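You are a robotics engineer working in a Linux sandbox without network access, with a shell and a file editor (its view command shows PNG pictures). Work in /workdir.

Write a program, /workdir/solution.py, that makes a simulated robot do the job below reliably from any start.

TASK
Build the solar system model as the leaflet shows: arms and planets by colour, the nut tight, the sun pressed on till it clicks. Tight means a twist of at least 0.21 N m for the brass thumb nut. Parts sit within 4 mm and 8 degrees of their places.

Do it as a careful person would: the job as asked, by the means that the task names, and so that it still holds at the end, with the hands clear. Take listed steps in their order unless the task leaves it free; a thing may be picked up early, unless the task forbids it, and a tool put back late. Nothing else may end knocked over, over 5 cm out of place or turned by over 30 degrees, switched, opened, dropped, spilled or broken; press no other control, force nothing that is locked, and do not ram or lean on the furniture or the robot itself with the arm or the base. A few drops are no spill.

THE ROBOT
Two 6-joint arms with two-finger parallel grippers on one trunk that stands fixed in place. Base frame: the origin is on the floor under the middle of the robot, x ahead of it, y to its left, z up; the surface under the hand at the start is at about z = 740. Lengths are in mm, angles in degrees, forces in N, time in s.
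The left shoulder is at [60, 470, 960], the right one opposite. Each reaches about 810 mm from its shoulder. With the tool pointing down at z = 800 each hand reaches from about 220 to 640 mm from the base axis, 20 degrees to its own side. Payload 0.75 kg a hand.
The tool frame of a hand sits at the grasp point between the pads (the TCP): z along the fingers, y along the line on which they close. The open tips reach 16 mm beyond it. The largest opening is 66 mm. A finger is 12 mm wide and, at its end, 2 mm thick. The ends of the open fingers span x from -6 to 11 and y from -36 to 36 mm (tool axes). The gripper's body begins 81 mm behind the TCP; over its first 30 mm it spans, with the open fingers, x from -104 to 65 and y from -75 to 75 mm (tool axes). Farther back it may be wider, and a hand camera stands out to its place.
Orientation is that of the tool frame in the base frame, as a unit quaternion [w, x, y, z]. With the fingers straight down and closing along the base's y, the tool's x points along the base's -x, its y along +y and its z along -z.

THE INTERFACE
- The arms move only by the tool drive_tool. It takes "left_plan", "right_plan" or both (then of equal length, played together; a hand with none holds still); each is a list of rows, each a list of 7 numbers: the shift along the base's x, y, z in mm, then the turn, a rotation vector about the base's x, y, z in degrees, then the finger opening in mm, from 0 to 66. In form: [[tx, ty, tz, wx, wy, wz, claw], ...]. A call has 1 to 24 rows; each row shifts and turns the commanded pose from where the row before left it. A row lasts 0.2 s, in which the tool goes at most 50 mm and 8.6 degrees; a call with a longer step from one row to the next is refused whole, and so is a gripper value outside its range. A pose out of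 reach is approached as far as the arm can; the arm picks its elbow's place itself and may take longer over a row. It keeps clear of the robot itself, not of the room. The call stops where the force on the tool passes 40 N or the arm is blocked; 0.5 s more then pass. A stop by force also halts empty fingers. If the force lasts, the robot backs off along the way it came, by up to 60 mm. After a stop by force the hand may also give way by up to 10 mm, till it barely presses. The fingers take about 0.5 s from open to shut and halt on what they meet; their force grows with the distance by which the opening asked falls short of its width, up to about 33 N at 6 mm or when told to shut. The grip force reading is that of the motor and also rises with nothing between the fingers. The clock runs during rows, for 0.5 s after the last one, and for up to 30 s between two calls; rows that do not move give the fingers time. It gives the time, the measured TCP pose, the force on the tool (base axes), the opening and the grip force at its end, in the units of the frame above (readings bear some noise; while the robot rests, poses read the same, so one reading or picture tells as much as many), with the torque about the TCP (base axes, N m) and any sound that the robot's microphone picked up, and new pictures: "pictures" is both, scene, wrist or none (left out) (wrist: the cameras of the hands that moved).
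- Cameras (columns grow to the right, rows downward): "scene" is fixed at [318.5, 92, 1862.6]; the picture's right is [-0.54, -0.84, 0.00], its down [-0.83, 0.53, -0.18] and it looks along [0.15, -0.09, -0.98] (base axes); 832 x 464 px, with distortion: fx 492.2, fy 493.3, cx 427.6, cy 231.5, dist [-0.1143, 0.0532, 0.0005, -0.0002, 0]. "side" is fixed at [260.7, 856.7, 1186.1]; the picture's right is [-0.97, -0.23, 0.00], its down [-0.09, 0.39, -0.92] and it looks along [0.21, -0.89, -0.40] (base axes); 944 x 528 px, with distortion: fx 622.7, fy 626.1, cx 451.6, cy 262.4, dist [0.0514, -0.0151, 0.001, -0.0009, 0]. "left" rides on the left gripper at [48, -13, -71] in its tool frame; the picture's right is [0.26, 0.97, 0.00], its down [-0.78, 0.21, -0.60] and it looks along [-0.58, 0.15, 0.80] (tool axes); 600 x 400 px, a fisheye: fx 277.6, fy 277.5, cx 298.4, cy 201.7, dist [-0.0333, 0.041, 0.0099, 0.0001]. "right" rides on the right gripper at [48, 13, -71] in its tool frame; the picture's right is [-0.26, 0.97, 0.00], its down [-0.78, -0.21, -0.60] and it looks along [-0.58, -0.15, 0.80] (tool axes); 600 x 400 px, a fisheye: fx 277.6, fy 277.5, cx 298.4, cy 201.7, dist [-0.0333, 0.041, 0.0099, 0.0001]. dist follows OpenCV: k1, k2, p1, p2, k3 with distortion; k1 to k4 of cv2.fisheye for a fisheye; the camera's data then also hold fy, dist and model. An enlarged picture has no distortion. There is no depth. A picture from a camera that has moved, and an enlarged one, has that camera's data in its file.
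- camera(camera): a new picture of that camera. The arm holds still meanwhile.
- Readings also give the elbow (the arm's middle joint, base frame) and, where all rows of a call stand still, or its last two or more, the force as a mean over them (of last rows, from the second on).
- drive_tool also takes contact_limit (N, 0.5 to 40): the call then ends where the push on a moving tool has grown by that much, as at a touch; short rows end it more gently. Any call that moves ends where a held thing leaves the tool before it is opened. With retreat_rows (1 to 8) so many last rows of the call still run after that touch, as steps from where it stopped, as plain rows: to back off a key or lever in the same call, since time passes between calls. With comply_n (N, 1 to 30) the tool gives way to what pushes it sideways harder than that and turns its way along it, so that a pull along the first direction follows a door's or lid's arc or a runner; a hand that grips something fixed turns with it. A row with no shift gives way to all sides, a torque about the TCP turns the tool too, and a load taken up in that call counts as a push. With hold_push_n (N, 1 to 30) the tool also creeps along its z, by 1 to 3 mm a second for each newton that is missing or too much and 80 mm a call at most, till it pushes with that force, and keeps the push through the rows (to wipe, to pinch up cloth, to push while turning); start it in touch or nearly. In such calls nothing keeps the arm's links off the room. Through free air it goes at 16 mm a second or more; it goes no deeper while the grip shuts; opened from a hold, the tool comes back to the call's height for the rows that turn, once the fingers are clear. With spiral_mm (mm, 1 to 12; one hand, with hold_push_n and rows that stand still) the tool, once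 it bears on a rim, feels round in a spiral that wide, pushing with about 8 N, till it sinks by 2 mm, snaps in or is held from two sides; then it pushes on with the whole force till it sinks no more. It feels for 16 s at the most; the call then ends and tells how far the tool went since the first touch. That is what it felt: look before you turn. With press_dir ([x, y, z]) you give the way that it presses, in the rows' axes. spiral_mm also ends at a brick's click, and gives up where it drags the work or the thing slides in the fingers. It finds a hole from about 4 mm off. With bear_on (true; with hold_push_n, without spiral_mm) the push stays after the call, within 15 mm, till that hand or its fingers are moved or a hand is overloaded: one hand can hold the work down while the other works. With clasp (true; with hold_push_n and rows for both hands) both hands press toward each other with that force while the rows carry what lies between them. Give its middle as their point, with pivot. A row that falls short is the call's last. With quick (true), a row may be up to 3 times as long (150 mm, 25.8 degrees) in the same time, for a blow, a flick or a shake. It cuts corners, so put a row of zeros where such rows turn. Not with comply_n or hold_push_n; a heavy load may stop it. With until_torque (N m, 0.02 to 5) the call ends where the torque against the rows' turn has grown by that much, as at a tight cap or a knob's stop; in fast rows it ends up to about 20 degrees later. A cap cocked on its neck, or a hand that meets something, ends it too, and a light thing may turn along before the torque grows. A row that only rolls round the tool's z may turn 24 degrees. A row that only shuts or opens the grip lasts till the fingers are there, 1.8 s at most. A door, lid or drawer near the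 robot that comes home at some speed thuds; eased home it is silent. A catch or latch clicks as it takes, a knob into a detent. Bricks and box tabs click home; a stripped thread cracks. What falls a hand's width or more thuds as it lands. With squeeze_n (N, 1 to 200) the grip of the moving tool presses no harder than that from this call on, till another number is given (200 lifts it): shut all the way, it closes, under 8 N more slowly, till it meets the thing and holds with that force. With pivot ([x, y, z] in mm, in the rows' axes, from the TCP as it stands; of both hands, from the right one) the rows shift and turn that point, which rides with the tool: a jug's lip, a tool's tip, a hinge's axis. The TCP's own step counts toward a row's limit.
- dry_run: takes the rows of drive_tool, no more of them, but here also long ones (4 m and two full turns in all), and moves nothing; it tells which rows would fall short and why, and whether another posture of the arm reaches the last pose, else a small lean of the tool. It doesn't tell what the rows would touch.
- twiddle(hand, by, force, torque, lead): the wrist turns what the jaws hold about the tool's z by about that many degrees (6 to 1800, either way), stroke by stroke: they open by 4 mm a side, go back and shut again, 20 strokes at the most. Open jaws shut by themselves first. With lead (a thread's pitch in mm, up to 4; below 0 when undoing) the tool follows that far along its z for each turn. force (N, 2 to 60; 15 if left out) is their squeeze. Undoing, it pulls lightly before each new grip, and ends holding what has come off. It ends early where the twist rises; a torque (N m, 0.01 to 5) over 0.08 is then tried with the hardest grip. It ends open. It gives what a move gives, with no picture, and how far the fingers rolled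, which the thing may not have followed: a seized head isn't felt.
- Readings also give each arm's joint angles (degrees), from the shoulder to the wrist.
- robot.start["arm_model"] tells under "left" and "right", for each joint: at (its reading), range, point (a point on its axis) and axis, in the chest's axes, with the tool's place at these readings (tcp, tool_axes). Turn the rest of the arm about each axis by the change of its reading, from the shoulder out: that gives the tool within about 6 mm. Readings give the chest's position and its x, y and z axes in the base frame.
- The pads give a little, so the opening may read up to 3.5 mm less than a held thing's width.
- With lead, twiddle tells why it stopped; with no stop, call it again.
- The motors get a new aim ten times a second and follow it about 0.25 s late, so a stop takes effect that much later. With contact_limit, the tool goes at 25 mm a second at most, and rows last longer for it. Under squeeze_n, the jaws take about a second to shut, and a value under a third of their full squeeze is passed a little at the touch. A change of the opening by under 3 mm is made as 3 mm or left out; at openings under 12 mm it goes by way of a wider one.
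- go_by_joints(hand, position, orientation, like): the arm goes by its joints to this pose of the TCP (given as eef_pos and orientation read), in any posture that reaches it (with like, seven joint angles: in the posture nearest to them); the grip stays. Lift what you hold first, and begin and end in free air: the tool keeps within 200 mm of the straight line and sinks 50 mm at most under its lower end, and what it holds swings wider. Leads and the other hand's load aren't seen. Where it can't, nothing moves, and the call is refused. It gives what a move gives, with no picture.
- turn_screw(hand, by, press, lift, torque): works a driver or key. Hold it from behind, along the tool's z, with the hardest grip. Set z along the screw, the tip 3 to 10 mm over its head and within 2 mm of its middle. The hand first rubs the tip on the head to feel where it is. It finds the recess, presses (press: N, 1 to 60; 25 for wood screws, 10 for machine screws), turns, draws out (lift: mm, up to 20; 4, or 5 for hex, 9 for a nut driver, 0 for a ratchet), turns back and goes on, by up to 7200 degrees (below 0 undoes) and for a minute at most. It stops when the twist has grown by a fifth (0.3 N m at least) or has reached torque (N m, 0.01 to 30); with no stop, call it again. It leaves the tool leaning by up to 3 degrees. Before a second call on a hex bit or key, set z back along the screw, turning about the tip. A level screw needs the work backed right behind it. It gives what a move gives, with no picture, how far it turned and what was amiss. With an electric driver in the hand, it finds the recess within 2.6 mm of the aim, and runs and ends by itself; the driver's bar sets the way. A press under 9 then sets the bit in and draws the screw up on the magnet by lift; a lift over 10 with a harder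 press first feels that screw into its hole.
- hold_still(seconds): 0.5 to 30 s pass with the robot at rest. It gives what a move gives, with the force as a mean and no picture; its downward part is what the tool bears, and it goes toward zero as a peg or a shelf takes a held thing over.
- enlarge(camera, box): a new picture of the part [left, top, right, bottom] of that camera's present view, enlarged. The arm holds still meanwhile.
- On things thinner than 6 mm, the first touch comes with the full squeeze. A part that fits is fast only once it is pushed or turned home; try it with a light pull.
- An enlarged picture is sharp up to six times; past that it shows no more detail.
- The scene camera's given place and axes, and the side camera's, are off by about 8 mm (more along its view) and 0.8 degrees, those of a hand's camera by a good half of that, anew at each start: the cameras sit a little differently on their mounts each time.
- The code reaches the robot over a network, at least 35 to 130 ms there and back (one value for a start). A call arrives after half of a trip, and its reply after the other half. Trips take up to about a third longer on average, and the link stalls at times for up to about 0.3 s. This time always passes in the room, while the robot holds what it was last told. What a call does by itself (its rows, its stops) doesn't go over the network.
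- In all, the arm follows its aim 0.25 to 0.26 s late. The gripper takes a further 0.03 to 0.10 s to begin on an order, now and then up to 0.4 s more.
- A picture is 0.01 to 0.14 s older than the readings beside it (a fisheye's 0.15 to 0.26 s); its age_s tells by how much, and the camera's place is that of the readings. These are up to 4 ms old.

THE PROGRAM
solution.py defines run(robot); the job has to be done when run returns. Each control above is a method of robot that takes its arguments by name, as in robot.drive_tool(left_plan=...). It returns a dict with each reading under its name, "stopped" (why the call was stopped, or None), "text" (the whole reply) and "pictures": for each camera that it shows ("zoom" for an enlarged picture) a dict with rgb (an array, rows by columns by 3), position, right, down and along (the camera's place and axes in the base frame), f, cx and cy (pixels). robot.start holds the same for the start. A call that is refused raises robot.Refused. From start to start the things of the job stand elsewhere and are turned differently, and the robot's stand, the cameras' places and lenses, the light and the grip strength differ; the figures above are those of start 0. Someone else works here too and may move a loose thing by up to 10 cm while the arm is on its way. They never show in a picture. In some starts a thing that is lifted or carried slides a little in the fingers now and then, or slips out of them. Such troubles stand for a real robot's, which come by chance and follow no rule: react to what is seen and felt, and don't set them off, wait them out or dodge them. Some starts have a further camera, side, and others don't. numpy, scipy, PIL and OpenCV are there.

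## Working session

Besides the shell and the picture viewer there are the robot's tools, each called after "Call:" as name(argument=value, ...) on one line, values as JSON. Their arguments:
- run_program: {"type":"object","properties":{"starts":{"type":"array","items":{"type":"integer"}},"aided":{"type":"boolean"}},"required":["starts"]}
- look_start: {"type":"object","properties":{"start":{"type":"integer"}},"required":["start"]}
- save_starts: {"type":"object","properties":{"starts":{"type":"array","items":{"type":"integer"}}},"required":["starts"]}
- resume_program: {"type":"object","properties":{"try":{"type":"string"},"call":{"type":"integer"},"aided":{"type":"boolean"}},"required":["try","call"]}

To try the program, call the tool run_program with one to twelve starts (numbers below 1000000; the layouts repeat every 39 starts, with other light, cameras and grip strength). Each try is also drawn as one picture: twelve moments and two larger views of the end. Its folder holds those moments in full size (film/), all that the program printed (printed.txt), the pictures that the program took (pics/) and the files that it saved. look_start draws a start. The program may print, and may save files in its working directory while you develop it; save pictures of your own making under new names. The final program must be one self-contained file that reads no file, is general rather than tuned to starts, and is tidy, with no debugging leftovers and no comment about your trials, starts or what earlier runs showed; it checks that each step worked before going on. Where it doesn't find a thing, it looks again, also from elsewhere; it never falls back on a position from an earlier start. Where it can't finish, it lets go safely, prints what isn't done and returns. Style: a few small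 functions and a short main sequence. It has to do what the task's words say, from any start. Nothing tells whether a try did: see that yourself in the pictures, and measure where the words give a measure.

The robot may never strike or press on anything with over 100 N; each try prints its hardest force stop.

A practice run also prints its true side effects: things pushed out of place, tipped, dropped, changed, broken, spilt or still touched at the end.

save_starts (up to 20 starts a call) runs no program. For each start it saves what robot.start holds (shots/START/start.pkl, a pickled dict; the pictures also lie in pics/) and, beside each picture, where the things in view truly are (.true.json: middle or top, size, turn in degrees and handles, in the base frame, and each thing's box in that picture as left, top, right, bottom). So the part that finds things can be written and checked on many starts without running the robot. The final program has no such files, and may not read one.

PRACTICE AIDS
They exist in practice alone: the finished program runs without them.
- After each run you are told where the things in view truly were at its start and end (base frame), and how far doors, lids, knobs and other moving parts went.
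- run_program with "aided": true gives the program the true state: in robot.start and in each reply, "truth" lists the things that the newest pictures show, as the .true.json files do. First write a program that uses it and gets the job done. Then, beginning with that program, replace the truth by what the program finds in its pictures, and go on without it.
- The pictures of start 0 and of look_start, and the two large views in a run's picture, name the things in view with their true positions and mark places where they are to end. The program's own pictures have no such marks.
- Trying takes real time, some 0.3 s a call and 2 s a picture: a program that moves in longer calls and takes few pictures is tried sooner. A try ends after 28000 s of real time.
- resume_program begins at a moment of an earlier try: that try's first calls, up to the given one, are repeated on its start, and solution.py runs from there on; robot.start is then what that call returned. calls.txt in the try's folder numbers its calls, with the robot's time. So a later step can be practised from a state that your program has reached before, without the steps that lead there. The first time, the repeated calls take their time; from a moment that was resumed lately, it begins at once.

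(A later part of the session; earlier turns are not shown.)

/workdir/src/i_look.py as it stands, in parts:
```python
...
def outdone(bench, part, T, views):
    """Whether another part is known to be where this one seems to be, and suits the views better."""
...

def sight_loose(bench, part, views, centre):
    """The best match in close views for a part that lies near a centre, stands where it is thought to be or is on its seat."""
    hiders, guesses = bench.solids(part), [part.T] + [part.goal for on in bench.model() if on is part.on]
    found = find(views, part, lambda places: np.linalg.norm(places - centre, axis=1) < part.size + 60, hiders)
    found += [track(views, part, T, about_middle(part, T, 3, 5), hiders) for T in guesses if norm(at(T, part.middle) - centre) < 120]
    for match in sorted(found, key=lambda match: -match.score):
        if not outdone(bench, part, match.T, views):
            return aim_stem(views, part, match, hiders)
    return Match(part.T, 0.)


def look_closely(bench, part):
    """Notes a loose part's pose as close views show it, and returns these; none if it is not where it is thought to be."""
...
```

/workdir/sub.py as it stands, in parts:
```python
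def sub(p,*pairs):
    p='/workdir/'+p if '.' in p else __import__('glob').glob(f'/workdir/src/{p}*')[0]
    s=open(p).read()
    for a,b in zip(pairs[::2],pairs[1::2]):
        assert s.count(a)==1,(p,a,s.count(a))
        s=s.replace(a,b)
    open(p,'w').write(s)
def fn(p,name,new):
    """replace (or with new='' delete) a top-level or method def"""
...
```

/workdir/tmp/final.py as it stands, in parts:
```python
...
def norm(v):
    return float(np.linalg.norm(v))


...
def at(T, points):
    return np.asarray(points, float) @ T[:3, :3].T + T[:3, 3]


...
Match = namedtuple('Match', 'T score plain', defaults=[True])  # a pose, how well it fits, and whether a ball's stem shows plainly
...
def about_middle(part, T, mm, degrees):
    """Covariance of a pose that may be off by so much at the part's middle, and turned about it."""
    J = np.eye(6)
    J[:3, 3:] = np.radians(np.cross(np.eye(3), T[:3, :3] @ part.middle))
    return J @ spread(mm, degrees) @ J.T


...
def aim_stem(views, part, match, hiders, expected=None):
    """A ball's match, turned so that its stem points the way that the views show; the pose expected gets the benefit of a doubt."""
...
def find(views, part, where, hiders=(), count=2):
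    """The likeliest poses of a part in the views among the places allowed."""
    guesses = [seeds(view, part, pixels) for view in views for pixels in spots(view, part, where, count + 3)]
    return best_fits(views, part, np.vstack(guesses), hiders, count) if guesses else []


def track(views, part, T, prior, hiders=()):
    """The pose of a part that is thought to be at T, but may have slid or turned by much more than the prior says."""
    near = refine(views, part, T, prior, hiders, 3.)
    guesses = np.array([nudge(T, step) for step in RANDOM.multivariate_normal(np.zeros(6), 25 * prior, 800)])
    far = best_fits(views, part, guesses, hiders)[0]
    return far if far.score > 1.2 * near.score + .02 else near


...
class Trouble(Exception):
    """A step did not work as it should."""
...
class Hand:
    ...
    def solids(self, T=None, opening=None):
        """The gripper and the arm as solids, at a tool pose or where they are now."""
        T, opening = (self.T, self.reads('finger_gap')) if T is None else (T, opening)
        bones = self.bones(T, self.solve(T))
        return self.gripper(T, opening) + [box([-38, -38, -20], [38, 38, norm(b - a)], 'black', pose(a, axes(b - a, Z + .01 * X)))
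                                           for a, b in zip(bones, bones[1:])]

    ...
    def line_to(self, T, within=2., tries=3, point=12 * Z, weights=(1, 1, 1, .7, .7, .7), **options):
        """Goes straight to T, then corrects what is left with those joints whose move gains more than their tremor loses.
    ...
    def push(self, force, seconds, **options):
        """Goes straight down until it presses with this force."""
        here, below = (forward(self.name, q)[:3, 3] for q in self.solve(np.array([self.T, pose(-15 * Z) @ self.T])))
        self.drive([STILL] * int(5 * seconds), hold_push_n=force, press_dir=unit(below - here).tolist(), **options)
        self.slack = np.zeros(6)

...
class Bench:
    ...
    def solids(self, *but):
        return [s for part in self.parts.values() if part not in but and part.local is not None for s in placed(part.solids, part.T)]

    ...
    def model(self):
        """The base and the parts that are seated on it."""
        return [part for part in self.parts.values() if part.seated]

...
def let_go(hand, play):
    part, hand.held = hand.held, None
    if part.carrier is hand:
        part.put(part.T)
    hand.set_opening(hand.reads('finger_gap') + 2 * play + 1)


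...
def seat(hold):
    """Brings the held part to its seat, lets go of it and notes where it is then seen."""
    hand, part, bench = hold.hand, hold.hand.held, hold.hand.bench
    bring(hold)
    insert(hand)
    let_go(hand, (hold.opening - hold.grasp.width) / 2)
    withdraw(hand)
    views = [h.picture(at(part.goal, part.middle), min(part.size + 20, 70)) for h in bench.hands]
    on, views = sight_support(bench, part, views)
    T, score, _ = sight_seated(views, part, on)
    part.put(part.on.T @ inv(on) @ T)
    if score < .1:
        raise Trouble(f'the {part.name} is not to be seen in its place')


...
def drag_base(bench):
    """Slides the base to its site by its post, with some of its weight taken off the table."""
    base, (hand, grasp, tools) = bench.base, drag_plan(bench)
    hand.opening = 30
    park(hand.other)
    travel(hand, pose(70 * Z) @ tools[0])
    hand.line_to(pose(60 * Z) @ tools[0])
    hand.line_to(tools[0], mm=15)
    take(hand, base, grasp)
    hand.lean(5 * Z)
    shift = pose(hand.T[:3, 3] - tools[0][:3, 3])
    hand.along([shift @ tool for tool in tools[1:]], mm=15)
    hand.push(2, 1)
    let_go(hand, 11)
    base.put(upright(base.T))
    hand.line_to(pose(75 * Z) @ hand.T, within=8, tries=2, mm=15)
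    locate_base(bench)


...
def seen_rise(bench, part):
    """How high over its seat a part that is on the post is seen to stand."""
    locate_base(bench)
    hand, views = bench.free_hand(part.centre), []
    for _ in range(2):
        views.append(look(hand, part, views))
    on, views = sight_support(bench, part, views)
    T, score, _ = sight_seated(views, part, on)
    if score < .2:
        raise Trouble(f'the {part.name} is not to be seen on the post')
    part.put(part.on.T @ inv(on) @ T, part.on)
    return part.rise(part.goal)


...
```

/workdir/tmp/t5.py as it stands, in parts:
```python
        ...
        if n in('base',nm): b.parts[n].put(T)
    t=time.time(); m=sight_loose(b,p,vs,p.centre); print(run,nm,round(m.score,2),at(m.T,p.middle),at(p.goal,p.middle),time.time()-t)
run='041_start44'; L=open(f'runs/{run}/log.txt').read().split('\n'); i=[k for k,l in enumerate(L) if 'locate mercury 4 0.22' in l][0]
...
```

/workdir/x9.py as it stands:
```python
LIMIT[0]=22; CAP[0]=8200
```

```bash
cd /workdir && cat sub.py && cat > tmp/e1.py <<'EOF'
from sub import *
sub('l_', "if score < .2:\n        raise Trouble(f'the {part.name} is not to be seen on the post')", "if score < .08:\n        raise Trouble(f'the {part.name} is not to be seen on the post')")
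sub('j_', "if score < .1:", "if score < .06:")
fn('i_', 'sight_loose', '''def sight_loose(bench, part, views, centre):
    """The best match in close views for a part that lies near a centre, stands where it is thought to be or is on its seat;
    there it scores double, since it is partly hidden."""
    hiders, seats = bench.solids(part), [part.goal for on in bench.model() if on is part.on]
    found = find(views, part, lambda places: np.linalg.norm(places - centre, axis=1) < part.size + 60, hiders)
    found += [track(views, part, T, about_middle(part, T, 3, 5), hiders) for T in [part.T] + seats if norm(at(T, part.middle) - centre) < 120]
    for match in sorted(found, key=lambda match: -match.score):
        if not outdone(bench, part, match.T, views):
            T, score, plain = aim_stem(views, part, match, hiders)
            return Match(T, score * (1 + any(norm((T - seat)[:2, 3]) < 5 for seat in seats)), plain)
    return Match(part.T, 0.)
''')
sub('k_', "    hand.push(2, 1)\n    let_go(hand, 11)", "    hand.line_to(shift @ tools[-1], within=10, tries=1, mm=8)\n    hand.push(2, 1)\n    let_go(hand, 11)")
EOF
PYTHONPATH=. python3 tmp/e1.py && grep -n "Match = " src/*.py && echo 'LIMIT[0]=26; CAP[0]=10500' > x9.py && ./mk x9.py && python3 strip.py tmp/final.py && cat src/h_plan.py
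```

```text
def sub(p,*pairs):
    p='/workdir/'+p if '.' in p else __import__('glob').glob(f'/workdir/src/{p}*')[0]
    s=open(p).read()
    for a,b in zip(pairs[::2],pairs[1::2]):
        assert s.count(a)==1,(p,a,s.count(a))
        s=s.replace(a,b)
    open(p,'w').write(s)
def fn(p,name,new):
    """replace (or with new='' delete) a top-level or method def"""
    import re
    p='/workdir/'+p if '.' in p else __import__('glob').glob(f'/workdir/src/{p}*')[0]
    L=open(p).read().split('\n'); i=[k for k,l in enumerate(L) if re.match(r'\s*(def|class) '+name+r'\b',l)]
    assert len(i)==1,(p,name,i); i=i[0]; ind=len(L[i])-len(L[i].lstrip()); j=i+1
    while j<len(L) and (not L[j].strip() or len(L[j])-len(L[j].lstrip())>ind): j+=1
    if new:
        while not L[j-1].strip(): j-=1
    L[i:j]=new.strip('\n').split('\n') if new else []
    open(p,'w').write('\n'.join(L).rstrip('\n')+'\n')
src/d_find.py:4:Match = namedtuple('Match', 'T score plain', defaults=[True])  # a pose, how well it fits, and whether a ball's stem shows plainly
unused wish {'q'}
unused wish {'q'}
dead const _
dead const _
dead const _
dead const _
[] 2445 lines 160


# ---------------------------------------------------------------- planning ways
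MARGIN = 22.


def clearance(hand, room, T, q, far=MARGIN):
    """How far the hand, with what it holds, keeps from the room's solids at a tool pose."""
    points, radii = hand.skin(T, q, hand.held.grasp.width if hand.held else hand.opening)
    if hand.held:
        points, radii = np.vstack([points, at(T @ hand.held.local, hand.held.skin)]), np.r_[radii, np.ones(len(hand.held.skin))]
    return room.clearance(points, radii, far)


def way_is_free(hand, room, stations, ends):
    """Whether a way through joint readings keeps the margin, which may shrink toward the clearances at its two ends."""
    way = [stations[0]]
    for a, b in zip(stations, stations[1:]):
        way += list(np.linspace(a, b, int(np.abs(b - a) @ [10, 10, 8, 3, 3, 2] / 35) + 2)[1:])
    for i in RANDOM.permutation(len(way)):
        needed = min(MARGIN, *(end - 2 + np.abs(way[i] - way[k]) @ [1.5, 1.5, 1, .3, .3, .2] for end, k in zip(ends, (0, -1))))
        if clearance(hand, room, hand.true_at(way[i]), way[i]) < needed:
            return False
    return True


def find_way(hand, goal):
    """The shortest of many ways that back off, cross over and come in to the goal's joint readings, if any is free."""
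    room, start = hand.bench.room(hand), hand.joints()
    ends, legs = [clearance(hand, room, hand.true_at(q), q) for q in (start, goal)], []
    for q in (start, goal):
        backs = [hand.solve(hand.true_at(q) @ pose(-back * Z)) for back in (50, 110)]
        legs.append([q - [0, lift, 0, 0, 0, 0] for lift in (0, 3, 7, 12, 20)] + [back for back in backs if strain(back) < np.inf])
    ways = [[start, a, b, goal] for a in legs[0] for b in legs[1]]
    for way in ways * 3:
        via = (way[1] + way[2]) / 2 + RANDOM.normal(0, 1, 6) * [14, 10, 20, 15, 15, 30] + [0, -12, 12, 0, 0, 0]
        ways += [[*way[:2], via, *way[2:]]] * bool(np.isfinite(strain(via)))
    ways.sort(key=lambda way: np.linalg.norm(np.diff(way, axis=0) * [1, 1, 1, .4, .4, .3], axis=1).sum())
    return next((way[1:] for way in ways if way_is_free(hand, room, way, ends)), None)


def travel(hand, T, rest=0):
    """Takes the hand to about the pose T by a free way; the other hand is parked where it bars all ways."""
    way = find_way(hand, hand.solve(T))
    if way is None and not hand.other.held:
        park(hand.other)
        way = find_way(hand, hand.solve(T))
    if way is None or hand.swing(way, rest=rest)['stopped']:
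        raise Trouble(f'the {hand.name} hand has no free way')


def park(hand):
    """Takes a hand out of the other's way and out of the view from above."""
    goal = hand.solve(pose([230, -480 * hand.side, 1060], facing(180 - 20 * hand.side)))
    if np.abs(goal - hand.joints()).max() > 5:
        way = find_way(hand, goal)
        if way is None or hand.swing(way)['stopped']:
            raise Trouble(f'the {hand.name} hand cannot get out of the way')


def vantage(hand, points, hiders, wish, span=(170, 280), margin=MARGIN, avoid=(), n=2500):
    """A tool pose from which the hand's camera sees the points. wish gives the cost of lines of sight and postures."""
    target, room = points.mean(0), hand.bench.room(hand, avoid)
    R, distance = random_axes(n, 75), RANDOM.uniform(*span, (n, 1))
    off_axis = RANDOM.uniform(np.clip(np.linalg.norm(points - target, axis=1).max() / distance, .28, .7), .8)
    sights = np.einsum('nij,nj->ni', R, np.cos(off_axis) * Z - np.sin(off_axis) * unit(hand.mount[:3, 3] * [1, 1, 0]))
    eyes = target - distance * sights
    tools = poses(eyes - R @ hand.mount[:3, 3], R)
    q = hand.solve(tools)
    costs = strain(q) + wish(sights, q) + distance[:, 0] / 150 + np.abs(q - hand.joints()).max(1) / 250
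    best, least = None, np.inf
    for i in np.argsort(costs)[:500]:
        if costs[i] < least and clearance(hand, room, tools[i], q[i], margin) >= margin:
            depth = cast(hiders + hand.gripper(tools[i], hand.opening)[:2], eyes[i], unit(points - eyes[i]))[1]
            cost = costs[i] + 4 * np.mean(depth < np.linalg.norm(points - eyes[i], axis=1))
            best, least = (tools[i], cost) if cost < least else (best, least)
    if best is None:
        raise Trouble(f'the {hand.name} hand finds no place to look from')
    return best


# ---------------------------------------------------------------- planning grasps
Grasp = namedtuple('Grasp', 'G point width cost')  # the tool's pose in the part's frame, and the point between the pads
Hold = namedtuple('Hold', 'cost hand grasp T opening')  # a grasp that works with the part at pose T
Route = namedtuple('Route', 'cost first next')  # a way to the seat: the hold that it begins with, and the one that follows
PASSING, TOO_DEAR = 2., 32.  # the cost of passing a part from hand to hand, and that of a route which is not worth trying


def grasps(hand, part):
    """New random grasps at the part's handles in which the fingers touch it nowhere else. They are added to those known."""
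    own, known = Room(part.solids), len(part.grasps)
    for i in range(700):
        handle = part.handles[i % len(part.handles)]
        point, depth = handle.start + RANDOM.random() * (handle.end - handle.start), RANDOM.uniform(*handle.depths)
        y = unit(RANDOM.normal(size=3) * handle.closing)
        R = axes(np.cross(y, np.cross(RANDOM.normal(0, handle.lean, 3) - Z, y)), y) @ rot(-90 * Z)
        G = pose(point - R @ [.17 * depth * (part.kind != 'nut') + .3, 0, depth], R)
        if own.clearance(at(G, hand.points + (handle.width + 3) * hand.travel), hand.radii[:len(hand.points)], 3) > .9:
            part.grasps.append(Grasp(G, point, handle.width, handle.cost + (depth - handle.depths[0]) / 6))
    return part.grasps[known:]


def leeway(hand, room, T, q, opening):
    """How far the hand keeps from the room's solids at a tool pose, and on its way back from there along the fingers."""
    points, radii = hand.skin(T, q, opening)
    return min(room.clearance(points - back * T[:3, 2], radii, 8) for back in (0, 15, 40, 70))


def holds(hand, choices, places, extra, room, plays, floor):
    """For each grasp, the hold at the best of the part's places at which the hand gets to it and away again.
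    extra is the cost of each place, plays are the gaps beside the part to try, floor gives the fingers' lowest level.
    A tool pose costs more where the hand has lately failed in a like one."""
    tools = places[None] @ np.array([grasp.G for grasp in choices])[:, None]
    q = hand.solve(tools)
    costs = strain(q) + strain(hand.solve(pose(80 * Z) @ tools)) + strain(hand.solve(tools @ pose(-90 * Z)))
    costs = costs / 3 + extra + (angle(tools[..., :3, 2], -Z) / 45) ** 2
    costs += sum(np.exp(-(((tools - T) * [1.6, 1.6, 1.6, .01]) ** 2).sum((2, 3))) for T in hand.failures)
    found = []
    for grasp, cost, tool, joints in zip(choices, costs, tools, q):
        best = Hold(np.inf, hand, grasp, None, None)
        for k, play in product(np.argsort(cost + RANDOM.random(len(cost)) / 4)[:3 + 60 // len(choices)], plays):
            opening, tight = min(grasp.width + 2 * play, OPEN), .12 * (plays[0] - play)
            if cost[k] + tight < best.cost - .2:
                points, radii = hand.skin(tool[k], joints[k], opening)
                spare = (points[:, 2] - 2 * np.minimum(radii, 10)).min() - floor(grasp)
                gap = leeway(hand, room, tool[k], joints[k], opening) if spare > .3 else 0
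                total = cost[k] + tight + 3 / max(gap, .1) + .5 / (max(spare, 0) + .5) + grasp.cost
                best = Hold(total, hand, grasp, places[k], opening) if gap > .8 and total < best.cost else best
        found.append(best)
    return found


def pick_holds(hand, part, choices):
    """The holds by which a hand can take a part from where it rests. An arm may be gripped a little askew."""
    skin, bench = at(part.T, part.skin), hand.bench
    skews = np.array([0, -12, 12, -24, 24] if part.kind == 'arm' else [0])
    places = np.array([part.T @ pose(part.middle) @ turn(skew * X) @ pose(-part.middle) for skew in skews])

    def floor(grasp):
        lowest = skin[np.linalg.norm((skin - at(part.T, grasp.point))[:, :2], axis=1) < 8 + grasp.width / 2, 2].min()
        return np.clip(TABLE + BOARD + 2, lowest - 7 * (part.kind == 'ring'), lowest) - .5

    room = Room(bench.solids(part) + bench.walls(skin[:, 2].min()) + bench.snags)
    return holds(hand, choices, places, np.abs(skews) / 8, room, (9, 5), floor)


def seat_holds(hand, part, choices, short=0.):
    """The holds by which a hand can bring a part to its seat, or so much short of it, and let go of it there."""
    places = np.array([part.goal @ pose(short * Z, rot(way * Z)) for way in ([0] if part.kind == 'arm' else range(0, 360, 15))])
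    room = Room(hand.bench.solids(part) + hand.bench.walls())
    found = holds(hand, choices, places, 0., room, (5, 3), lambda grasp: TABLE + 12)
    return [hold._replace(cost=hold.cost + (norm(hold.grasp.point[:2]) / 22) ** 2) for hold in found]


def hands_apart(a, b):
    """How far two grippers at the same part keep from each other, also while either comes or goes."""
    gaps = []
    for mover, holder in ((a, b), (b, a)):
        room, hand = Room(holder.hand.gripper(holder.grasp.G, holder.grasp.width)), mover.hand
        points = hand.points + min(mover.grasp.width + 12, OPEN) * hand.travel
        for back in (0, 25):
            gaps.append(room.clearance(at(mover.grasp.G, points - back * Z), hand.radii[:len(points)], 10))
            if gaps[-1] < 3:
                return gaps[-1]
    return min(gaps)


def meeting(give, take, n=6000):
    """A pose of the part in the air at which both hands can hold it, or None."""
    bench, R = give.hand.bench, random_axes(n, 70)
    tools = poses(RANDOM.uniform([bench.edge + 70, -150, 880], [bench.edge + 260, 150, 960], (n, 3)), R)
    places, costs = tools @ inv(give.grasp.G), (tools[:, 2, 3] - 880) / 100
    for hold in (give, take):
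        for back in (0, 60):
            costs = costs + strain(hold.hand.solve(places @ hold.grasp.G @ pose(-back * Z))) / 2
        costs = costs + (angle((places @ hold.grasp.G)[:, :3, 2], -Z) / 60) ** 4
    fixed = bench.solids(*(hand.held for hand in bench.hands)) + bench.walls(CLUTTER)
    for i in np.argsort(costs)[:40]:
        if costs[i] < 5 and all(clear_of(hold, places[i], Room(fixed), MARGIN + 3) for hold in (give, take)) and \
                clear_of(take, places[i], Room(give.hand.solids(tools[i], give.grasp.width)[-3:]), 15):
            return places[i]


def clear_of(hold, T, room, margin):
    tool = T @ hold.grasp.G
    return room.clearance(*hold.hand.skin(tool, hold.hand.solve(tool), hold.opening), margin) >= margin


def cheapest(choices):
    return min(choices, key=lambda choice: choice.cost)


def thinned(choices, count):
    """At most so many of the choices, in the order of their cost: all the cheapest, and ever fewer of the dearer ones."""
    ranked = sorted((choice for choice in choices if choice.cost < TOO_DEAR), key=lambda choice: choice.cost)
    return [ranked[i - 1] for i in np.unique(np.geomspace(1, len(ranked) + .5, count).astype(int))] if ranked else []


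def best_pass(gives, takes, best):
    """The cheapest route on which a part is passed from one of some holds to one of the others; or the best route so far."""
    gives, takes = thinned(gives, 400), thinned(takes, 400)
    for cost, give, take in thinned((Route(a.cost + b.cost + PASSING, a, b) for a in gives for b in takes), 4000):
        if cost < best.cost - .8:
            gap = hands_apart(give, take)
            if gap >= 3 and cost + 8 / gap < best.cost - .1 and meeting(give, take) is not None:
                best = Route(cost + 8 / gap, give, take)
    return best


def feeders(hand, part, takes):
    """Some holds of a hand from which the part can be passed to one of the other hand's; each costs what is still to be done."""
    takes, gives = thinned(takes, 25), [Hold(grasp.cost, hand, grasp, None, grasp.width + 12) for grasp in part.grasps[:120]]
    routes = [best_pass([give], takes, Route(TOO_DEAR, None, None)) for give in gives]
    return [route.first._replace(cost=route.cost) for route in routes if route.first]


def best_route(part, holds, seats, best, passes):
    """The cheapest route from each hand's holds to those at the seat with up to so many passes; or the best route so far."""
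    for count in range(passes):
        if count and best.cost > 7 + 3.5 * count:
            seats = {hand: feeders(hand, part, seats[hand.other]) for hand in seats}
        elif count:
            break
        for hand in holds:
            best = best_pass(holds[hand], seats[hand.other], best)
    return best


def plan(bench, part):
    """The hold by which to pick a part up so that it can be seated, by the same hand or after it is passed between them; or None."""
    picks, seats, part.grasps = {hand: [] for hand in bench.hands}, {hand: [] for hand in bench.hands}, []
    best = Route(TOO_DEAR, None, None)
    for good_enough, passes in ((7, 1), (9, 1), (11, 1), (16, 3)):
        choices = grasps(bench.hands[0], part)
        for hand in bench.hands:
            picks[hand] += pick_holds(hand, part, choices)
            seats[hand] += seat_holds(hand, part, choices)
            best = cheapest([best, *(Route(a.cost + b.cost - a.grasp.cost, a, b) for a, b in zip(picks[hand], seats[hand]))])
        best = best_route(part, picks, seats, best, passes)
        if best.cost < good_enough:
            note('PLAN', part.name, len(part.grasps), best.cost, brief(best.first), brief(best.next))
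            return best.first


def present_hold(hand):
    part = hand.held
    return Hold(0., hand, part.grasp._replace(G=inv(part.local)), part.T, part.grasp.width + 12)


def onward(hand):
    """The next hold on the held part's way: the present grasp at the seat, or one of the other hand."""
    part, now = hand.held, present_hold(hand)
    direct = cheapest(seat_holds(hand, part, [now.grasp], short)[0] for short in (0, 5))
    seats = {each: seat_holds(each, part, part.grasps) for each in hand.bench.hands}
    best = best_route(part, {hand: [now]}, seats, Route(min(direct.cost - PASSING, TOO_DEAR), now, direct), 3)
    if best.next.cost == np.inf:
        raise Trouble(f'the {part.name} cannot be seated as it is held')
    note('ONWARD', best.cost, brief(best.next))
    return best.next
```

Call:
run_program(starts=[86,89,91,114,119,124,14,15,17,18,19])

```text
start 86: the program ran to its end; ended at 4037 s after 2018 calls; force stops 0; side effects: none; picture: runs/044_start86/film.png
truly, at the start (base frame, mm): solar system base middle [369.0, 32.0, 794.0], turned -145.0 degrees; mercury arm middle [421.0, 355.0, 757.0], turned -24.0 degrees; venus arm middle [582.0, 410.0, 757.0], turned -128.0 degrees; earth arm middle [296.0, 232.0, 757.0], turned -134.0 degrees; mars arm middle [517.0, 248.0, 757.0], turned 160.0 degrees; jupiter arm middle [479.0, 426.0, 758.0], turned -105.0 degrees; saturn arm middle [320.0, 394.0, 758.0], turned 18.0 degrees; uranus arm middle [551.0, 250.0, 771.0], turned -95.0 degrees; neptune arm middle [375.0, 335.0, 757.0], turned -104.0 degrees; mercury ball middle [380.0, -421.0, 767.0], turned 81.0 degrees; venus ball middle [412.0, -285.0, 770.0], turned 71.0 degrees; earth ball middle [508.0, -323.0,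 771.0], turned -174.0 degrees; mars ball middle [329.0, -235.0, 769.0], turned 80.0 degrees; jupiter ball middle [318.0, -338.0, 781.0], turned 110.0 degrees; saturn ball middle [466.0, -199.0, 766.0], turned 29.0 degrees; uranus ball middle [335.0, -278.0, 774.0], turned 178.0 degrees
truly, at the end (base frame, mm): solar system base middle [365.0, -38.0, 794.0], turned -164.0 degrees; mercury arm middle [405.0, -6.0, 784.0], turned 38.0 degrees; venus arm middle [371.0, 19.0, 784.0], turned 85.0 degrees; earth arm middle [324.0, 12.0, 784.0], turned 128.0 degrees; mars arm middle [294.0, -30.0, 784.0], turned 172.0 degrees; jupiter arm middle [303.0, -88.0, 784.0], turned -141.0 degrees; saturn arm middle [355.0, -125.0, 784.0], turned -96.0 degrees; uranus arm middle [423.0, -113.0, 784.0], turned -52.0 degrees; neptune arm middle [467.0, -49.0, 784.0], turned -6.0 degrees; mercury ball middle [421.0, 6.0, 806.0], turned 110.0 degrees; venus ball middle [373.0, 46.0, 809.0], turned -1.0 degrees; earth ball middle [304.0, 39.0, 810.0], turned -170.0 degrees; mars ball middle [254.0, -24.0, 808.0], turned 97.0 degrees; jupiter ball middle [266.0, -117.0, 820.0], turned 98.0 degrees; saturn ball middle [350.0, -180.0, 816.0], turned 2.0 degrees; uranus ball middle [462.0, -163.0, 813.0], turned 101.0 degrees
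The model is built.

start 89: the program ran to its end; ended at 3477 s after 1723 calls; force stops 0; side effects: none; picture: runs/044_start89/film.png
truly, at the start (base frame, mm): solar system base middle [469.0, -48.0, 794.0], turned -105.0 degrees; mercury arm middle [470.0, 341.0, 771.0], turned 51.0 degrees; venus arm middle [649.0, 360.0, 757.0], turned 143.0 degrees; earth arm middle [385.0, 125.0, 754.0], turned 66.0 degrees; mars arm middle [532.0, 190.0, 771.0], turned -92.0 degrees; jupiter arm middle [537.0, 330.0, 771.0], turned -92.0 degrees; saturn arm middle [403.0, 334.0, 757.0], turned 156.0 degrees; uranus arm middle [658.0, 266.0, 758.0], turned 100.0 degrees; neptune arm middle [457.0, 224.0, 771.0], turned -92.0 degrees; mercury ball middle [354.0, -349.0, 767.0], turned -172.0 degrees; venus ball middle [547.0, -340.0, 770.0], turned 171.0 degrees; earth ball middle [624.0, -369.0, 771.0], turned 142.0 degrees; mars ball middle [368.0, -305.0, 769.0], turned 60.0 degrees; jupiter ball middle [369.0, -416.0, 781.0], turned -79.0 degrees; saturn ball middle [376.0, -247.0, 766.0], turned 102.0 degrees; uranus ball middle [439.0, -410.0, 774.0], turned 54.0 degrees
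truly, at the end (base frame, mm): solar system base middle [361.0, -47.0, 794.0], turned -126.0 degrees; mercury arm middle [372.0, 4.0, 784.0], turned 78.0 degrees; venus arm middle [330.0, 3.0, 784.0], turned 123.0 degrees; earth arm middle [298.0, -32.0, 784.0], turned 166.0 degrees; mars arm middle [300.0, -84.0, 784.0], turned -148.0 degrees; jupiter arm middle [342.0, -124.0, 784.0], turned -104.0 degrees; saturn arm middle [406.0, -121.0, 784.0], turned -59.0 degrees; uranus arm middle [453.0, -69.0, 784.0], turned -13.0 degrees; neptune arm middle [448.0, 7.0, 784.0], turned 31.0 degrees; mercury ball middle [376.0, 23.0, 806.0], turned 140.0 degrees; venus ball middle [316.0, 25.0, 809.0], turned -168.0 degrees; earth ball middle [265.0, -24.0, 810.0], turned -130.0 degrees; mars ball middle [266.0, -105.0, 808.0], turned 133.0 degrees; jupiter ball middle [331.0, -170.0, 820.0], turned -176.0 degrees; saturn ball middle [435.0, -168.0, 816.0], turned -110.0 degrees; uranus ball middle [515.0, -83.0, 813.0], turned 145.0 degrees
The model is built.

start 91: the program ran to its end; ended at 3640 s after 1756 calls; force stops 0; side effects: none; picture: runs/044_start91/film.png
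truly, at the start (base frame, mm): solar system base middle [490.0, 3.0, 794.0], turned 125.0 degrees; mercury arm middle [353.0, 346.0, 757.0], turned 53.0 degrees; venus arm middle [551.0, 393.0, 757.0], turned 7.0 degrees; earth arm middle [315.0, 213.0, 757.0], turned 28.0 degrees; mars arm middle [454.0, 240.0, 757.0], turned 30.0 degrees; jupiter arm middle [473.0, 363.0, 771.0], turned -85.0 degrees; saturn arm middle [299.0, 363.0, 757.0], turned 106.0 degrees; uranus arm middle [608.0, 259.0, 758.0], turned 138.0 degrees; neptune arm middle [405.0, 248.0, 771.0], turned -85.0 degrees; mercury ball middle [422.0, -364.0, 767.0], turned -104.0 degrees; venus ball middle [504.0, -291.0, 770.0], turned -97.0 degrees; earth ball middle [555.0, -338.0, 771.0], turned 10.0 degrees; mars ball middle [389.0, -187.0, 758.0], turned -51.0 degrees; jupiter ball middle [303.0, -317.0, 781.0], turned -152.0 degrees; saturn ball middle [314.0, -174.0, 766.0], turned -44.0 degrees; uranus ball middle [397.0, -421.0, 774.0], turned -150.0 degrees
truly, at the end (base frame, mm): solar system base middle [368.0, -105.0, 794.0], turned 116.0 degrees; mercury arm middle [406.0, -139.0, 784.0], turned -42.0 degrees; venus arm middle [426.0, -101.0, 784.0], turned 4.0 degrees; earth arm middle [411.0, -57.0, 784.0], turned 48.0 degrees; mars arm middle [363.0, -34.0, 784.0], turned 95.0 degrees; jupiter arm middle [309.0, -53.0, 784.0], turned 139.0 degrees; saturn arm middle [281.0, -108.0, 784.0], turned -178.0 degrees; uranus arm middle [304.0, -175.0, 784.0], turned -132.0 degrees; neptune arm middle [374.0, -207.0, 784.0], turned -87.0 degrees; mercury ball middle [422.0, -153.0, 806.0], turned -109.0 degrees; venus ball middle [453.0, -99.0, 809.0], turned 114.0 degrees;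 earth ball middle [433.0, -32.0, 810.0], turned 113.0 degrees; mars ball middle [359.0, 6.0, 808.0], turned -36.0 degrees; jupiter ball middle [272.0, -21.0, 820.0], turned 142.0 degrees; saturn ball middle [226.0, -110.0, 816.0], turned -10.0 degrees; uranus ball middle [262.0, -222.0, 813.0], turned -11.0 degrees
The model is built.

start 114: the program ran to its end; ended at 3488 s after 1729 calls; force stops 0; side effects: none; picture: runs/044_start114/film.png
truly, at the start (base frame, mm): solar system base middle [437.0, 62.0, 794.0], turned -107.0 degrees; mercury arm middle [436.0, 439.0, 771.0], turned -90.0 degrees; venus arm middle [608.0, 454.0, 757.0], turned -156.0 degrees; earth arm middle [407.0, 289.0, 757.0], turned 86.0 degrees; mars arm middle [540.0, 307.0, 757.0], turned 100.0 degrees; jupiter arm middle [501.0, 462.0, 758.0], turned -58.0 degrees; saturn arm middle [318.0, 468.0, 758.0], turned -77.0 degrees; uranus arm middle [599.0, 288.0, 757.0], turned 54.0 degrees; neptune arm middle [437.0, 303.0, 771.0], turned -90.0 degrees; mercury ball middle [458.0, -248.0, 767.0], turned -102.0 degrees; venus ball middle [454.0, -294.0, 770.0], turned 174.0 degrees; earth ball middle [501.0, -302.0, 771.0], turned 5.0 degrees; mars ball middle [359.0, -127.0, 758.0], turned 0.0 degrees; jupiter ball middle [572.0, -261.0, 781.0], turned -96.0 degrees; saturn ball middle [419.0, -139.0, 766.0], turned -178.0 degrees; uranus ball middle [447.0, -371.0, 774.0], turned -150.0 degrees
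truly, at the end (base frame, mm): solar system base middle [350.0, -64.0, 794.0], turned -114.0 degrees; mercury arm middle [352.0, -13.0, 784.0], turned 88.0 degrees; venus arm middle [310.0, -23.0, 784.0], turned 135.0 degrees; earth arm middle [286.0, -62.0, 784.0], turned 178.0 degrees; mars arm middle [299.0, -113.0, 784.0], turned -137.0 degrees; jupiter arm middle [349.0, -143.0, 784.0], turned -91.0 degrees; saturn arm middle [411.0, -126.0, 784.0], turned -46.0 degrees; uranus arm middle [445.0, -67.0, 784.0], turned -2.0 degrees; neptune arm middle [424.0, 7.0, 784.0], turned 44.0 degrees; mercury ball middle [353.0, 7.0, 806.0], turned -29.0 degrees; venus ball middle [291.0, -4.0, 809.0], turned 103.0 degrees; earth ball middle [252.0, -61.0, 810.0], turned 113.0 degrees; mars ball middle [270.0, -140.0, 808.0], turned 163.0 degrees; jupiter ball middle [348.0, -191.0, 820.0], turned 10.0 degrees; saturn ball middle [450.0, -166.0, 816.0], turned 163.0 degrees; uranus ball middle [508.0, -69.0, 813.0], turned -36.0 degrees
The model is built.

start 119: the program ran to its end; ended at 4040 s after 2036 calls; force stops 0; side effects: none; picture: runs/044_start119/film.png
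truly, at the start (base frame, mm): solar system base middle [485.0, -114.0, 794.0], turned 1.0 degrees; mercury arm middle [527.0, 328.0, 757.0], turned -40.0 degrees; venus arm middle [698.0, 306.0, 757.0], turned 118.0 degrees; earth arm middle [405.0, 183.0, 757.0], turned 24.0 degrees; mars arm middle [590.0, 169.0, 771.0], turned -90.0 degrees; jupiter arm middle [590.0, 309.0, 771.0], turned -90.0 degrees; saturn arm middle [449.0, 262.0, 757.0], turned -172.0 degrees; uranus arm middle [701.0, 201.0, 758.0], turned 138.0 degrees; neptune arm middle [420.0, 147.0, 757.0], turned 33.0 degrees; mercury ball middle [658.0, -385.0, 767.0], turned 176.0 degrees; venus ball middle [481.0, -402.0, 770.0], turned 117.0 degrees; earth ball middle [615.0, -454.0, 771.0], turned 148.0 degrees; mars ball middle [386.0, -238.0, 758.0], turned -136.0 degrees; jupiter ball middle [420.0, -440.0, 781.0], turned 110.0 degrees; saturn ball middle [549.0, -347.0, 777.0], turned 64.0 degrees; uranus ball middle [515.0, -484.0, 774.0], turned 154.0 degrees
truly, at the end (base frame, mm): solar system base middle [412.0, -90.0, 794.0], turned 4.0 degrees; mercury arm middle [366.0, -112.0, 784.0], turned -155.0 degrees; venus arm middle [394.0, -145.0, 784.0], turned -108.0 degrees; earth arm middle [441.0, -148.0, 784.0], turned -64.0 degrees; mars arm middle [480.0, -112.0, 784.0], turned -17.0 degrees; jupiter arm middle [483.0, -56.0, 784.0], turned 26.0 degrees; saturn arm middle [440.0, -8.0, 784.0], turned 72.0 degrees; uranus arm middle [370.0, -5.0, 784.0], turned 116.0 degrees; neptune arm middle [315.0, -59.0, 784.0], turned 162.0 degrees; mercury ball middle [348.0, -121.0, 806.0], turned -180.0 degrees; venus ball middle [386.0, -170.0, 809.0], turned 5.0 degrees; earth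 ball middle [456.0, -178.0, 810.0], turned -149.0 degrees; mars ball middle [518.0, -124.0, 808.0], turned 73.0 degrees; jupiter ball middle [526.0, -35.0, 820.0], turned 76.0 degrees; saturn ball middle [457.0, 45.0, 816.0], turned 4.0 degrees; uranus ball middle [342.0, 52.0, 813.0], turned 0.0 degrees
The model is built.

start 124: the program ran to its end; ended at 3505 s after 1791 calls; force stops 1, the hardest at 40 N; side effects: none; picture: runs/044_start124/film.png
truly, at the start (base frame, mm): solar system base middle [502.0, -17.0, 794.0], turned 18.0 degrees; mercury arm middle [455.0, 396.0, 749.0], turned -4.0 degrees; venus arm middle [565.0, 300.0, 757.0], turned 103.0 degrees; earth arm middle [332.0, 205.0, 757.0], turned -109.0 degrees; mars arm middle [471.0, 208.0, 757.0], turned 5.0 degrees; jupiter arm middle [519.0, 315.0, 771.0], turned -88.0 degrees; saturn arm middle [328.0, 265.0, 757.0], turned 33.0 degrees; uranus arm middle [601.0, 201.0, 771.0], turned -88.0 degrees; neptune arm middle [466.0, 147.0, 757.0], turned -32.0 degrees; mercury ball middle [469.0, -471.0, 767.0], turned 75.0 degrees; venus ball middle [449.0, -348.0, 770.0], turned -149.0 degrees; earth ball middle [605.0, -388.0, 771.0], turned 10.0 degrees; mars ball middle [366.0, -164.0, 758.0], turned -76.0 degrees; jupiter ball middle [372.0, -332.0, 781.0], turned 18.0 degrees; saturn ball middle [427.0, -226.0, 766.0], turned 104.0 degrees; uranus ball middle [418.0, -444.0, 774.0], turned 52.0 degrees
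truly, at the end (base frame, mm): solar system base middle [445.0, -59.0, 794.0], turned 13.0 degrees; mercury arm middle [402.0, -88.0, 784.0], turned -146.0 degrees; venus arm middle [435.0, -116.0, 784.0], turned -99.0 degrees; earth arm middle [482.0, -112.0, 784.0], turned -55.0 degrees; mars arm middle [514.0, -74.0, 784.0], turned -13.0 degrees; jupiter arm middle [509.0, -14.0, 784.0], turned 36.0 degrees; saturn arm middle [458.0, 26.0, 784.0], turned 82.0 degrees; uranus arm middle [390.0, 19.0, 784.0], turned 125.0 degrees; neptune arm middle [343.0, -43.0, 784.0], turned 171.0 degrees; mercury ball middle [386.0, -99.0, 806.0], turned 59.0 degrees; venus ball middle [431.0, -143.0, 809.0], turned 113.0 degrees; earth ball middle [502.0, -140.0, 810.0], turned -25.0 degrees; mars ball middle [553.0, -83.0, 808.0], turned 112.0 degrees; jupiter ball middle [547.0, 14.0, 820.0], turned -122.0 degrees; saturn ball middle [466.0, 81.0, 816.0], turned 0.0 degrees; uranus ball middle [354.0, 70.0, 813.0], turned -157.0 degrees
The model is not finished, because the mars arm stays askew.
Not fitted: nothing
Not made fast: nothing

start 14: the program ran to its end; ended at 798 s after 371 calls; force stops 0; side effects: none; picture: runs/044_start14/film.png
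truly, at the start (base frame, mm): solar system base middle [520.0, 78.0, 794.0], turned -105.0 degrees; mercury arm middle [407.0, 507.0, 757.0], turned 10.0 degrees; venus arm middle [563.0, 536.0, 758.0], turned -104.0 degrees; earth arm middle [318.0, 264.0, 756.0], turned -72.0 degrees; mars arm middle [529.0, 408.0, 757.0], turned -180.0 degrees; jupiter arm middle [478.0, 484.0, 771.0], turned -84.0 degrees; saturn arm middle [368.0, 498.0, 758.0], turned -91.0 degrees; uranus arm middle [566.0, 375.0, 771.0], turned -84.0 degrees; neptune arm middle [412.0, 368.0, 771.0], turned -84.0 degrees; mercury ball middle [426.0, -259.0, 767.0], turned 92.0 degrees; venus ball middle [506.0, -231.0, 770.0], turned -75.0 degrees; earth ball middle [555.0, -238.0, 771.0], turned 10.0 degrees; mars ball middle [323.0, -87.0, 758.0], turned -2.0 degrees; jupiter ball middle [336.0, -247.0, 781.0], turned -15.0 degrees; saturn ball middle [287.0, 53.0, 766.0], turned -85.0 degrees; uranus ball middle [397.0, -321.0, 774.0], turned -150.0 degrees
truly, at the end (base frame, mm): solar system base middle [520.0, 78.0, 794.0], turned -105.0 degrees; mercury arm middle [407.0, 507.0, 757.0], turned 10.0 degrees; venus arm middle [563.0, 536.0, 758.0], turned -104.0 degrees; earth arm middle [318.0, 264.0, 756.0], turned -72.0 degrees; mars arm middle [529.0, 408.0, 757.0], turned -180.0 degrees; jupiter arm middle [478.0, 484.0, 771.0], turned -84.0 degrees; saturn arm middle [368.0, 498.0, 758.0], turned -91.0 degrees; uranus arm middle [566.0, 375.0, 771.0], turned -84.0 degrees; neptune arm middle [412.0, 368.0, 771.0], turned -84.0 degrees; mercury ball middle [426.0, -259.0, 767.0], turned 92.0 degrees; venus ball middle [506.0, -231.0, 770.0], turned -75.0 degrees; earth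 ball middle [555.0, -238.0, 771.0], turned 10.0 degrees; mars ball middle [323.0, -87.0, 758.0], turned -2.0 degrees; jupiter ball middle [336.0, -247.0, 781.0], turned -15.0 degrees; saturn ball middle [287.0, 53.0, 766.0], turned -85.0 degrees; uranus ball middle [397.0, -321.0, 774.0], turned -150.0 degrees
The model is not finished, because the mercury arm is nowhere to be seen.
Not fitted: mercury arm, mercury, venus arm, venus, earth arm, earth, mars arm, mars, jupiter arm, jupiter, saturn arm, saturn, uranus arm, uranus, neptune arm, neptune, sun, clamp disc, nut, ring
Not made fast: sun, nut

start 15: the program ran to its end; ended at 3884 s after 1864 calls; force stops 0; side effects: none; picture: runs/044_start15/film.png
truly, at the start (base frame, mm): solar system base middle [425.0, -33.0, 794.0], turned 105.0 degrees; mercury arm middle [393.0, 333.0, 757.0], turned -6.0 degrees; venus arm middle [671.0, 330.0, 746.0], turned -94.0 degrees; earth arm middle [321.0, 122.0, 758.0], turned 57.0 degrees; mars arm middle [562.0, 228.0, 757.0], turned -173.0 degrees; jupiter arm middle [508.0, 296.0, 757.0], turned 26.0 degrees; saturn arm middle [334.0, 341.0, 757.0], turned -100.0 degrees; uranus arm middle [599.0, 219.0, 771.0], turned -86.0 degrees; neptune arm middle [445.0, 216.0, 771.0], turned -86.0 degrees; mercury ball middle [609.0, -336.0, 767.0], turned 66.0 degrees; venus ball middle [527.0, -410.0, 770.0], turned -24.0 degrees; earth ball middle [521.0, -361.0, 771.0], turned 123.0 degrees; mars ball middle [373.0, -262.0, 769.0], turned 12.0 degrees; jupiter ball middle [353.0, -383.0, 781.0], turned 38.0 degrees; saturn ball middle [498.0, -269.0, 777.0], turned -100.0 degrees; uranus ball middle [447.0, -471.0, 774.0], turned -150.0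 degrees
truly, at the end (base frame, mm): solar system base middle [387.0, -89.0, 794.0], turned 107.0 degrees; mercury arm middle [420.0, -128.0, 784.0], turned -50.0 degrees; venus arm middle [445.0, -93.0, 784.0], turned -4.0 degrees; earth arm middle [437.0, -49.0, 784.0], turned 38.0 degrees; mars arm middle [393.0, -18.0, 784.0], turned 85.0 degrees; jupiter arm middle [338.0, -28.0, 784.0], turned 129.0 degrees; saturn arm middle [301.0, -80.0, 784.0], turned 173.0 degrees; uranus arm middle [314.0, -149.0, 784.0], turned -141.0 degrees; neptune arm middle [377.0, -191.0, 784.0], turned -95.0 degrees; mercury ball middle [433.0, -144.0, 806.0], turned 105.0 degrees; venus ball middle [472.0, -95.0, 809.0], turned -34.0 degrees; earth ball middle [464.0, -28.0, 810.0], turned 60.0 degrees; mars ball middle [396.0, 22.0, 808.0], turned -163.0 degrees; jupiter ball middle [308.0, 9.0, 820.0], turned -27.0 degrees; saturn ball middle [245.0, -73.0, 816.0], turned -89.0 degrees; uranus ball middle [264.0, -189.0, 813.0], turned -75.0 degrees
The model is built.

start 17: the program ran to its end; ended at 3606 s after 1732 calls; force stops 0; side effects: none; picture: runs/044_start17/film.png
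truly, at the start (base frame, mm): solar system base middle [510.0, -10.0, 794.0], turned 74.0 degrees; mercury arm middle [448.0, 347.0, 771.0], turned -88.0 degrees; venus arm middle [630.0, 365.0, 757.0], turned -142.0 degrees; earth arm middle [328.0, 222.0, 757.0], turned -45.0 degrees; mars arm middle [491.0, 176.0, 757.0], turned -77.0 degrees; jupiter arm middle [475.0, 337.0, 757.0], turned -14.0 degrees; saturn arm middle [362.0, 346.0, 758.0], turned 29.0 degrees; uranus arm middle [554.0, 259.0, 757.0], turned 2.0 degrees; neptune arm middle [452.0, 212.0, 771.0], turned -88.0 degrees; mercury ball middle [438.0, -350.0, 767.0], turned -86.0 degrees; venus ball middle [464.0, -423.0, 770.0], turned 85.0 degrees; earth ball middle [491.0, -325.0, 771.0], turned 59.0 degrees; mars ball middle [353.0, -176.0, 758.0], turned 156.0 degrees; jupiter ball middle [369.0, -373.0, 781.0], turned 45.0 degrees; saturn ball middle [434.0, -266.0, 777.0], turned 76.0 degrees; uranus ball middle [447.0, -471.0, 774.0], turned -150.0 degrees
truly, at the end (base frame, mm): solar system base middle [370.0, -66.0, 794.0], turned 82.0 degrees; mercury arm middle [384.0, -116.0, 784.0], turned -75.0 degrees; venus arm middle [420.0, -96.0, 784.0], turned -32.0 degrees; earth arm middle [433.0, -50.0, 784.0], turned 16.0 degrees; mars arm middle [406.0, -5.0, 784.0], turned 60.0 degrees; jupiter arm middle [351.0, 10.0, 784.0], turned 103.0 degrees; saturn arm middle [295.0, -22.0, 784.0], turned 149.0 degrees; uranus arm middle [279.0, -90.0, 784.0], turned -166.0 degrees; neptune arm middle [318.0, -155.0, 784.0], turned -121.0 degrees; mercury ball middle [389.0, -136.0, 806.0], turned 45.0 degrees; venus ball middle [443.0, -110.0, 809.0], turned 123.0 degrees; earth ball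 middle [465.0, -40.0, 810.0], turned -174.0 degrees; mars ball middle [426.0, 30.0, 808.0], turned 165.0 degrees; jupiter ball middle [341.0, 57.0, 820.0], turned -176.0 degrees; saturn ball middle [248.0, 6.0, 816.0], turned 160.0 degrees; uranus ball middle [217.0, -104.0, 813.0], turned 108.0 degrees
The model is built.

start 18: the program ran to its end; ended at 3031 s after 1436 calls; force stops 0; side effects: none; picture: runs/044_start18/film.png
truly, at the start (base frame, mm): solar system base middle [446.0, -60.0, 794.0], turned -17.0 degrees; mercury arm middle [479.0, 332.0, 757.0], turned 104.0 degrees; venus arm middle [542.0, 330.0, 757.0], turned -66.0 degrees; earth arm middle [358.0, 238.0, 757.0], turned 177.0 degrees; mars arm middle [507.0, 191.0, 757.0], turned -148.0 degrees; jupiter arm middle [504.0, 319.0, 771.0], turned -97.0 degrees; saturn arm middle [396.0, 361.0, 758.0], turned -96.0 degrees; uranus arm middle [596.0, 212.0, 757.0], turned -100.0 degrees; neptune arm middle [414.0, 220.0, 771.0], turned -97.0 degrees; mercury ball middle [405.0, -387.0, 767.0], turned 67.0 degrees; venus ball middle [447.0, -372.0, 770.0], turned 27.0 degrees; earth ball middle [552.0, -391.0, 771.0], turned -93.0 degrees; mars ball middle [293.0, -253.0, 769.0], turned 22.0 degrees; jupiter ball middle [310.0, -374.0, 781.0], turned 109.0 degrees; saturn ball middle [467.0, -262.0, 777.0], turned 22.0 degrees; uranus ball middle [388.0, -458.0, 774.0], turned -151.0 degrees
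truly, at the end (base frame, mm): solar system base middle [372.0, -72.0, 794.0], turned -24.0 degrees; mercury arm middle [320.0, -71.0, 784.0], turned 179.0 degrees; venus arm middle [329.0, -111.0, 784.0], turned -137.0 degrees; earth arm middle [370.0, -136.0, 784.0], turned -91.0 degrees; mars arm middle [422.0, -122.0, 784.0], turned -44.0 degrees; jupiter arm middle [450.0, -73.0, 784.0], turned -1.0 degrees; saturn arm middle [434.0, -11.0, 784.0], turned 45.0 degrees; uranus arm middle [373.0, 23.0, 784.0], turned 90.0 degrees; neptune arm middle [298.0, 0.0, 784.0], turned 136.0 degrees; mercury ball middle [405.0, -387.0, 767.0], turned 67.0 degrees; venus ball middle [310.0, -129.0, 809.0], turned 63.0 degrees; earth ball middle [370.0, -170.0, 810.0], turned 149.0 degrees; mars ball middle [451.0, -149.0, 808.0], turned -143.0 degrees; jupiter ball middle [310.0, -374.0, 781.0], turned 109.0 degrees; saturn ball middle [467.0, -262.0, 777.0], turned 22.0 degrees; uranus ball middle [388.0, -458.0, 774.0], turned -151.0 degrees
The model is not finished, because the mercury is nowhere to be seen.
Not fitted: mercury, jupiter, saturn, uranus, neptune, ring
Not made fast: nothing

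start 19: the program ran to its end; ended at 3389 s after 1674 calls; force stops 0; side effects: none; picture: runs/044_start19/film.png
truly, at the start (base frame, mm): solar system base middle [467.0, -69.0, 794.0], turned 172.0 degrees; mercury arm middle [433.0, 300.0, 771.0], turned -78.0 degrees; venus arm middle [585.0, 324.0, 771.0], turned -78.0 degrees; earth arm middle [357.0, 170.0, 757.0], turned -30.0 degrees; mars arm middle [516.0, 120.0, 757.0], turned 102.0 degrees; jupiter arm middle [523.0, 326.0, 758.0], turned -119.0 degrees; saturn arm middle [397.0, 340.0, 753.0], turned 13.0 degrees; uranus arm middle [612.0, 190.0, 771.0], turned -78.0 degrees; neptune arm middle [460.0, 166.0, 771.0], turned -78.0 degrees; mercury ball middle [449.0, -399.0, 767.0], turned 29.0 degrees; venus ball middle [503.0, -433.0, 770.0], turned 51.0 degrees; earth ball middle [617.0, -441.0, 771.0], turned -172.0 degrees; mars ball middle [390.0, -305.0, 769.0], turned 63.0 degrees; jupiter ball middle [367.0, -429.0, 781.0], turned 109.0 degrees; saturn ball middle [470.0, -284.0, 766.0], turned 113.0 degrees; uranus ball middle [457.0, -489.0, 774.0], turned -59.0 degrees
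truly, at the end (base frame, mm): solar system base middle [353.0, -49.0, 794.0], turned 160.0 degrees; mercury arm middle [405.0, -47.0, 784.0], turned 3.0 degrees; venus arm middle [393.0, -7.0, 784.0], turned 48.0 degrees; earth arm middle [350.0, 15.0, 784.0], turned 94.0 degrees; mars arm middle [301.0, -1.0, 784.0], turned 136.0 degrees; jupiter arm middle [275.0, -52.0, 784.0], turned -179.0 degrees; saturn arm middle [294.0, -113.0, 784.0], turned -133.0 degrees; uranus arm middle [358.0, -144.0, 784.0], turned -87.0 degrees; neptune arm middle [428.0, -119.0, 784.0], turned -43.0 degrees; mercury ball middle [426.0, -46.0, 806.0], turned 68.0 degrees; venus ball middle [411.0, 13.0, 809.0], turned 116.0 degrees; earth ball middle [347.0, 48.0, 810.0], turned -114.0 degrees; mars ball middle [273.0, 27.0, 808.0], turned 8.0 degrees; jupiter ball middle [227.0, -53.0, 820.0], turned 114.0 degrees; saturn ball middle [256.0, -153.0, 816.0], turned -170.0 degrees; uranus ball middle [362.0, -208.0, 813.0], turned -20.0 degrees
The model is built.
```

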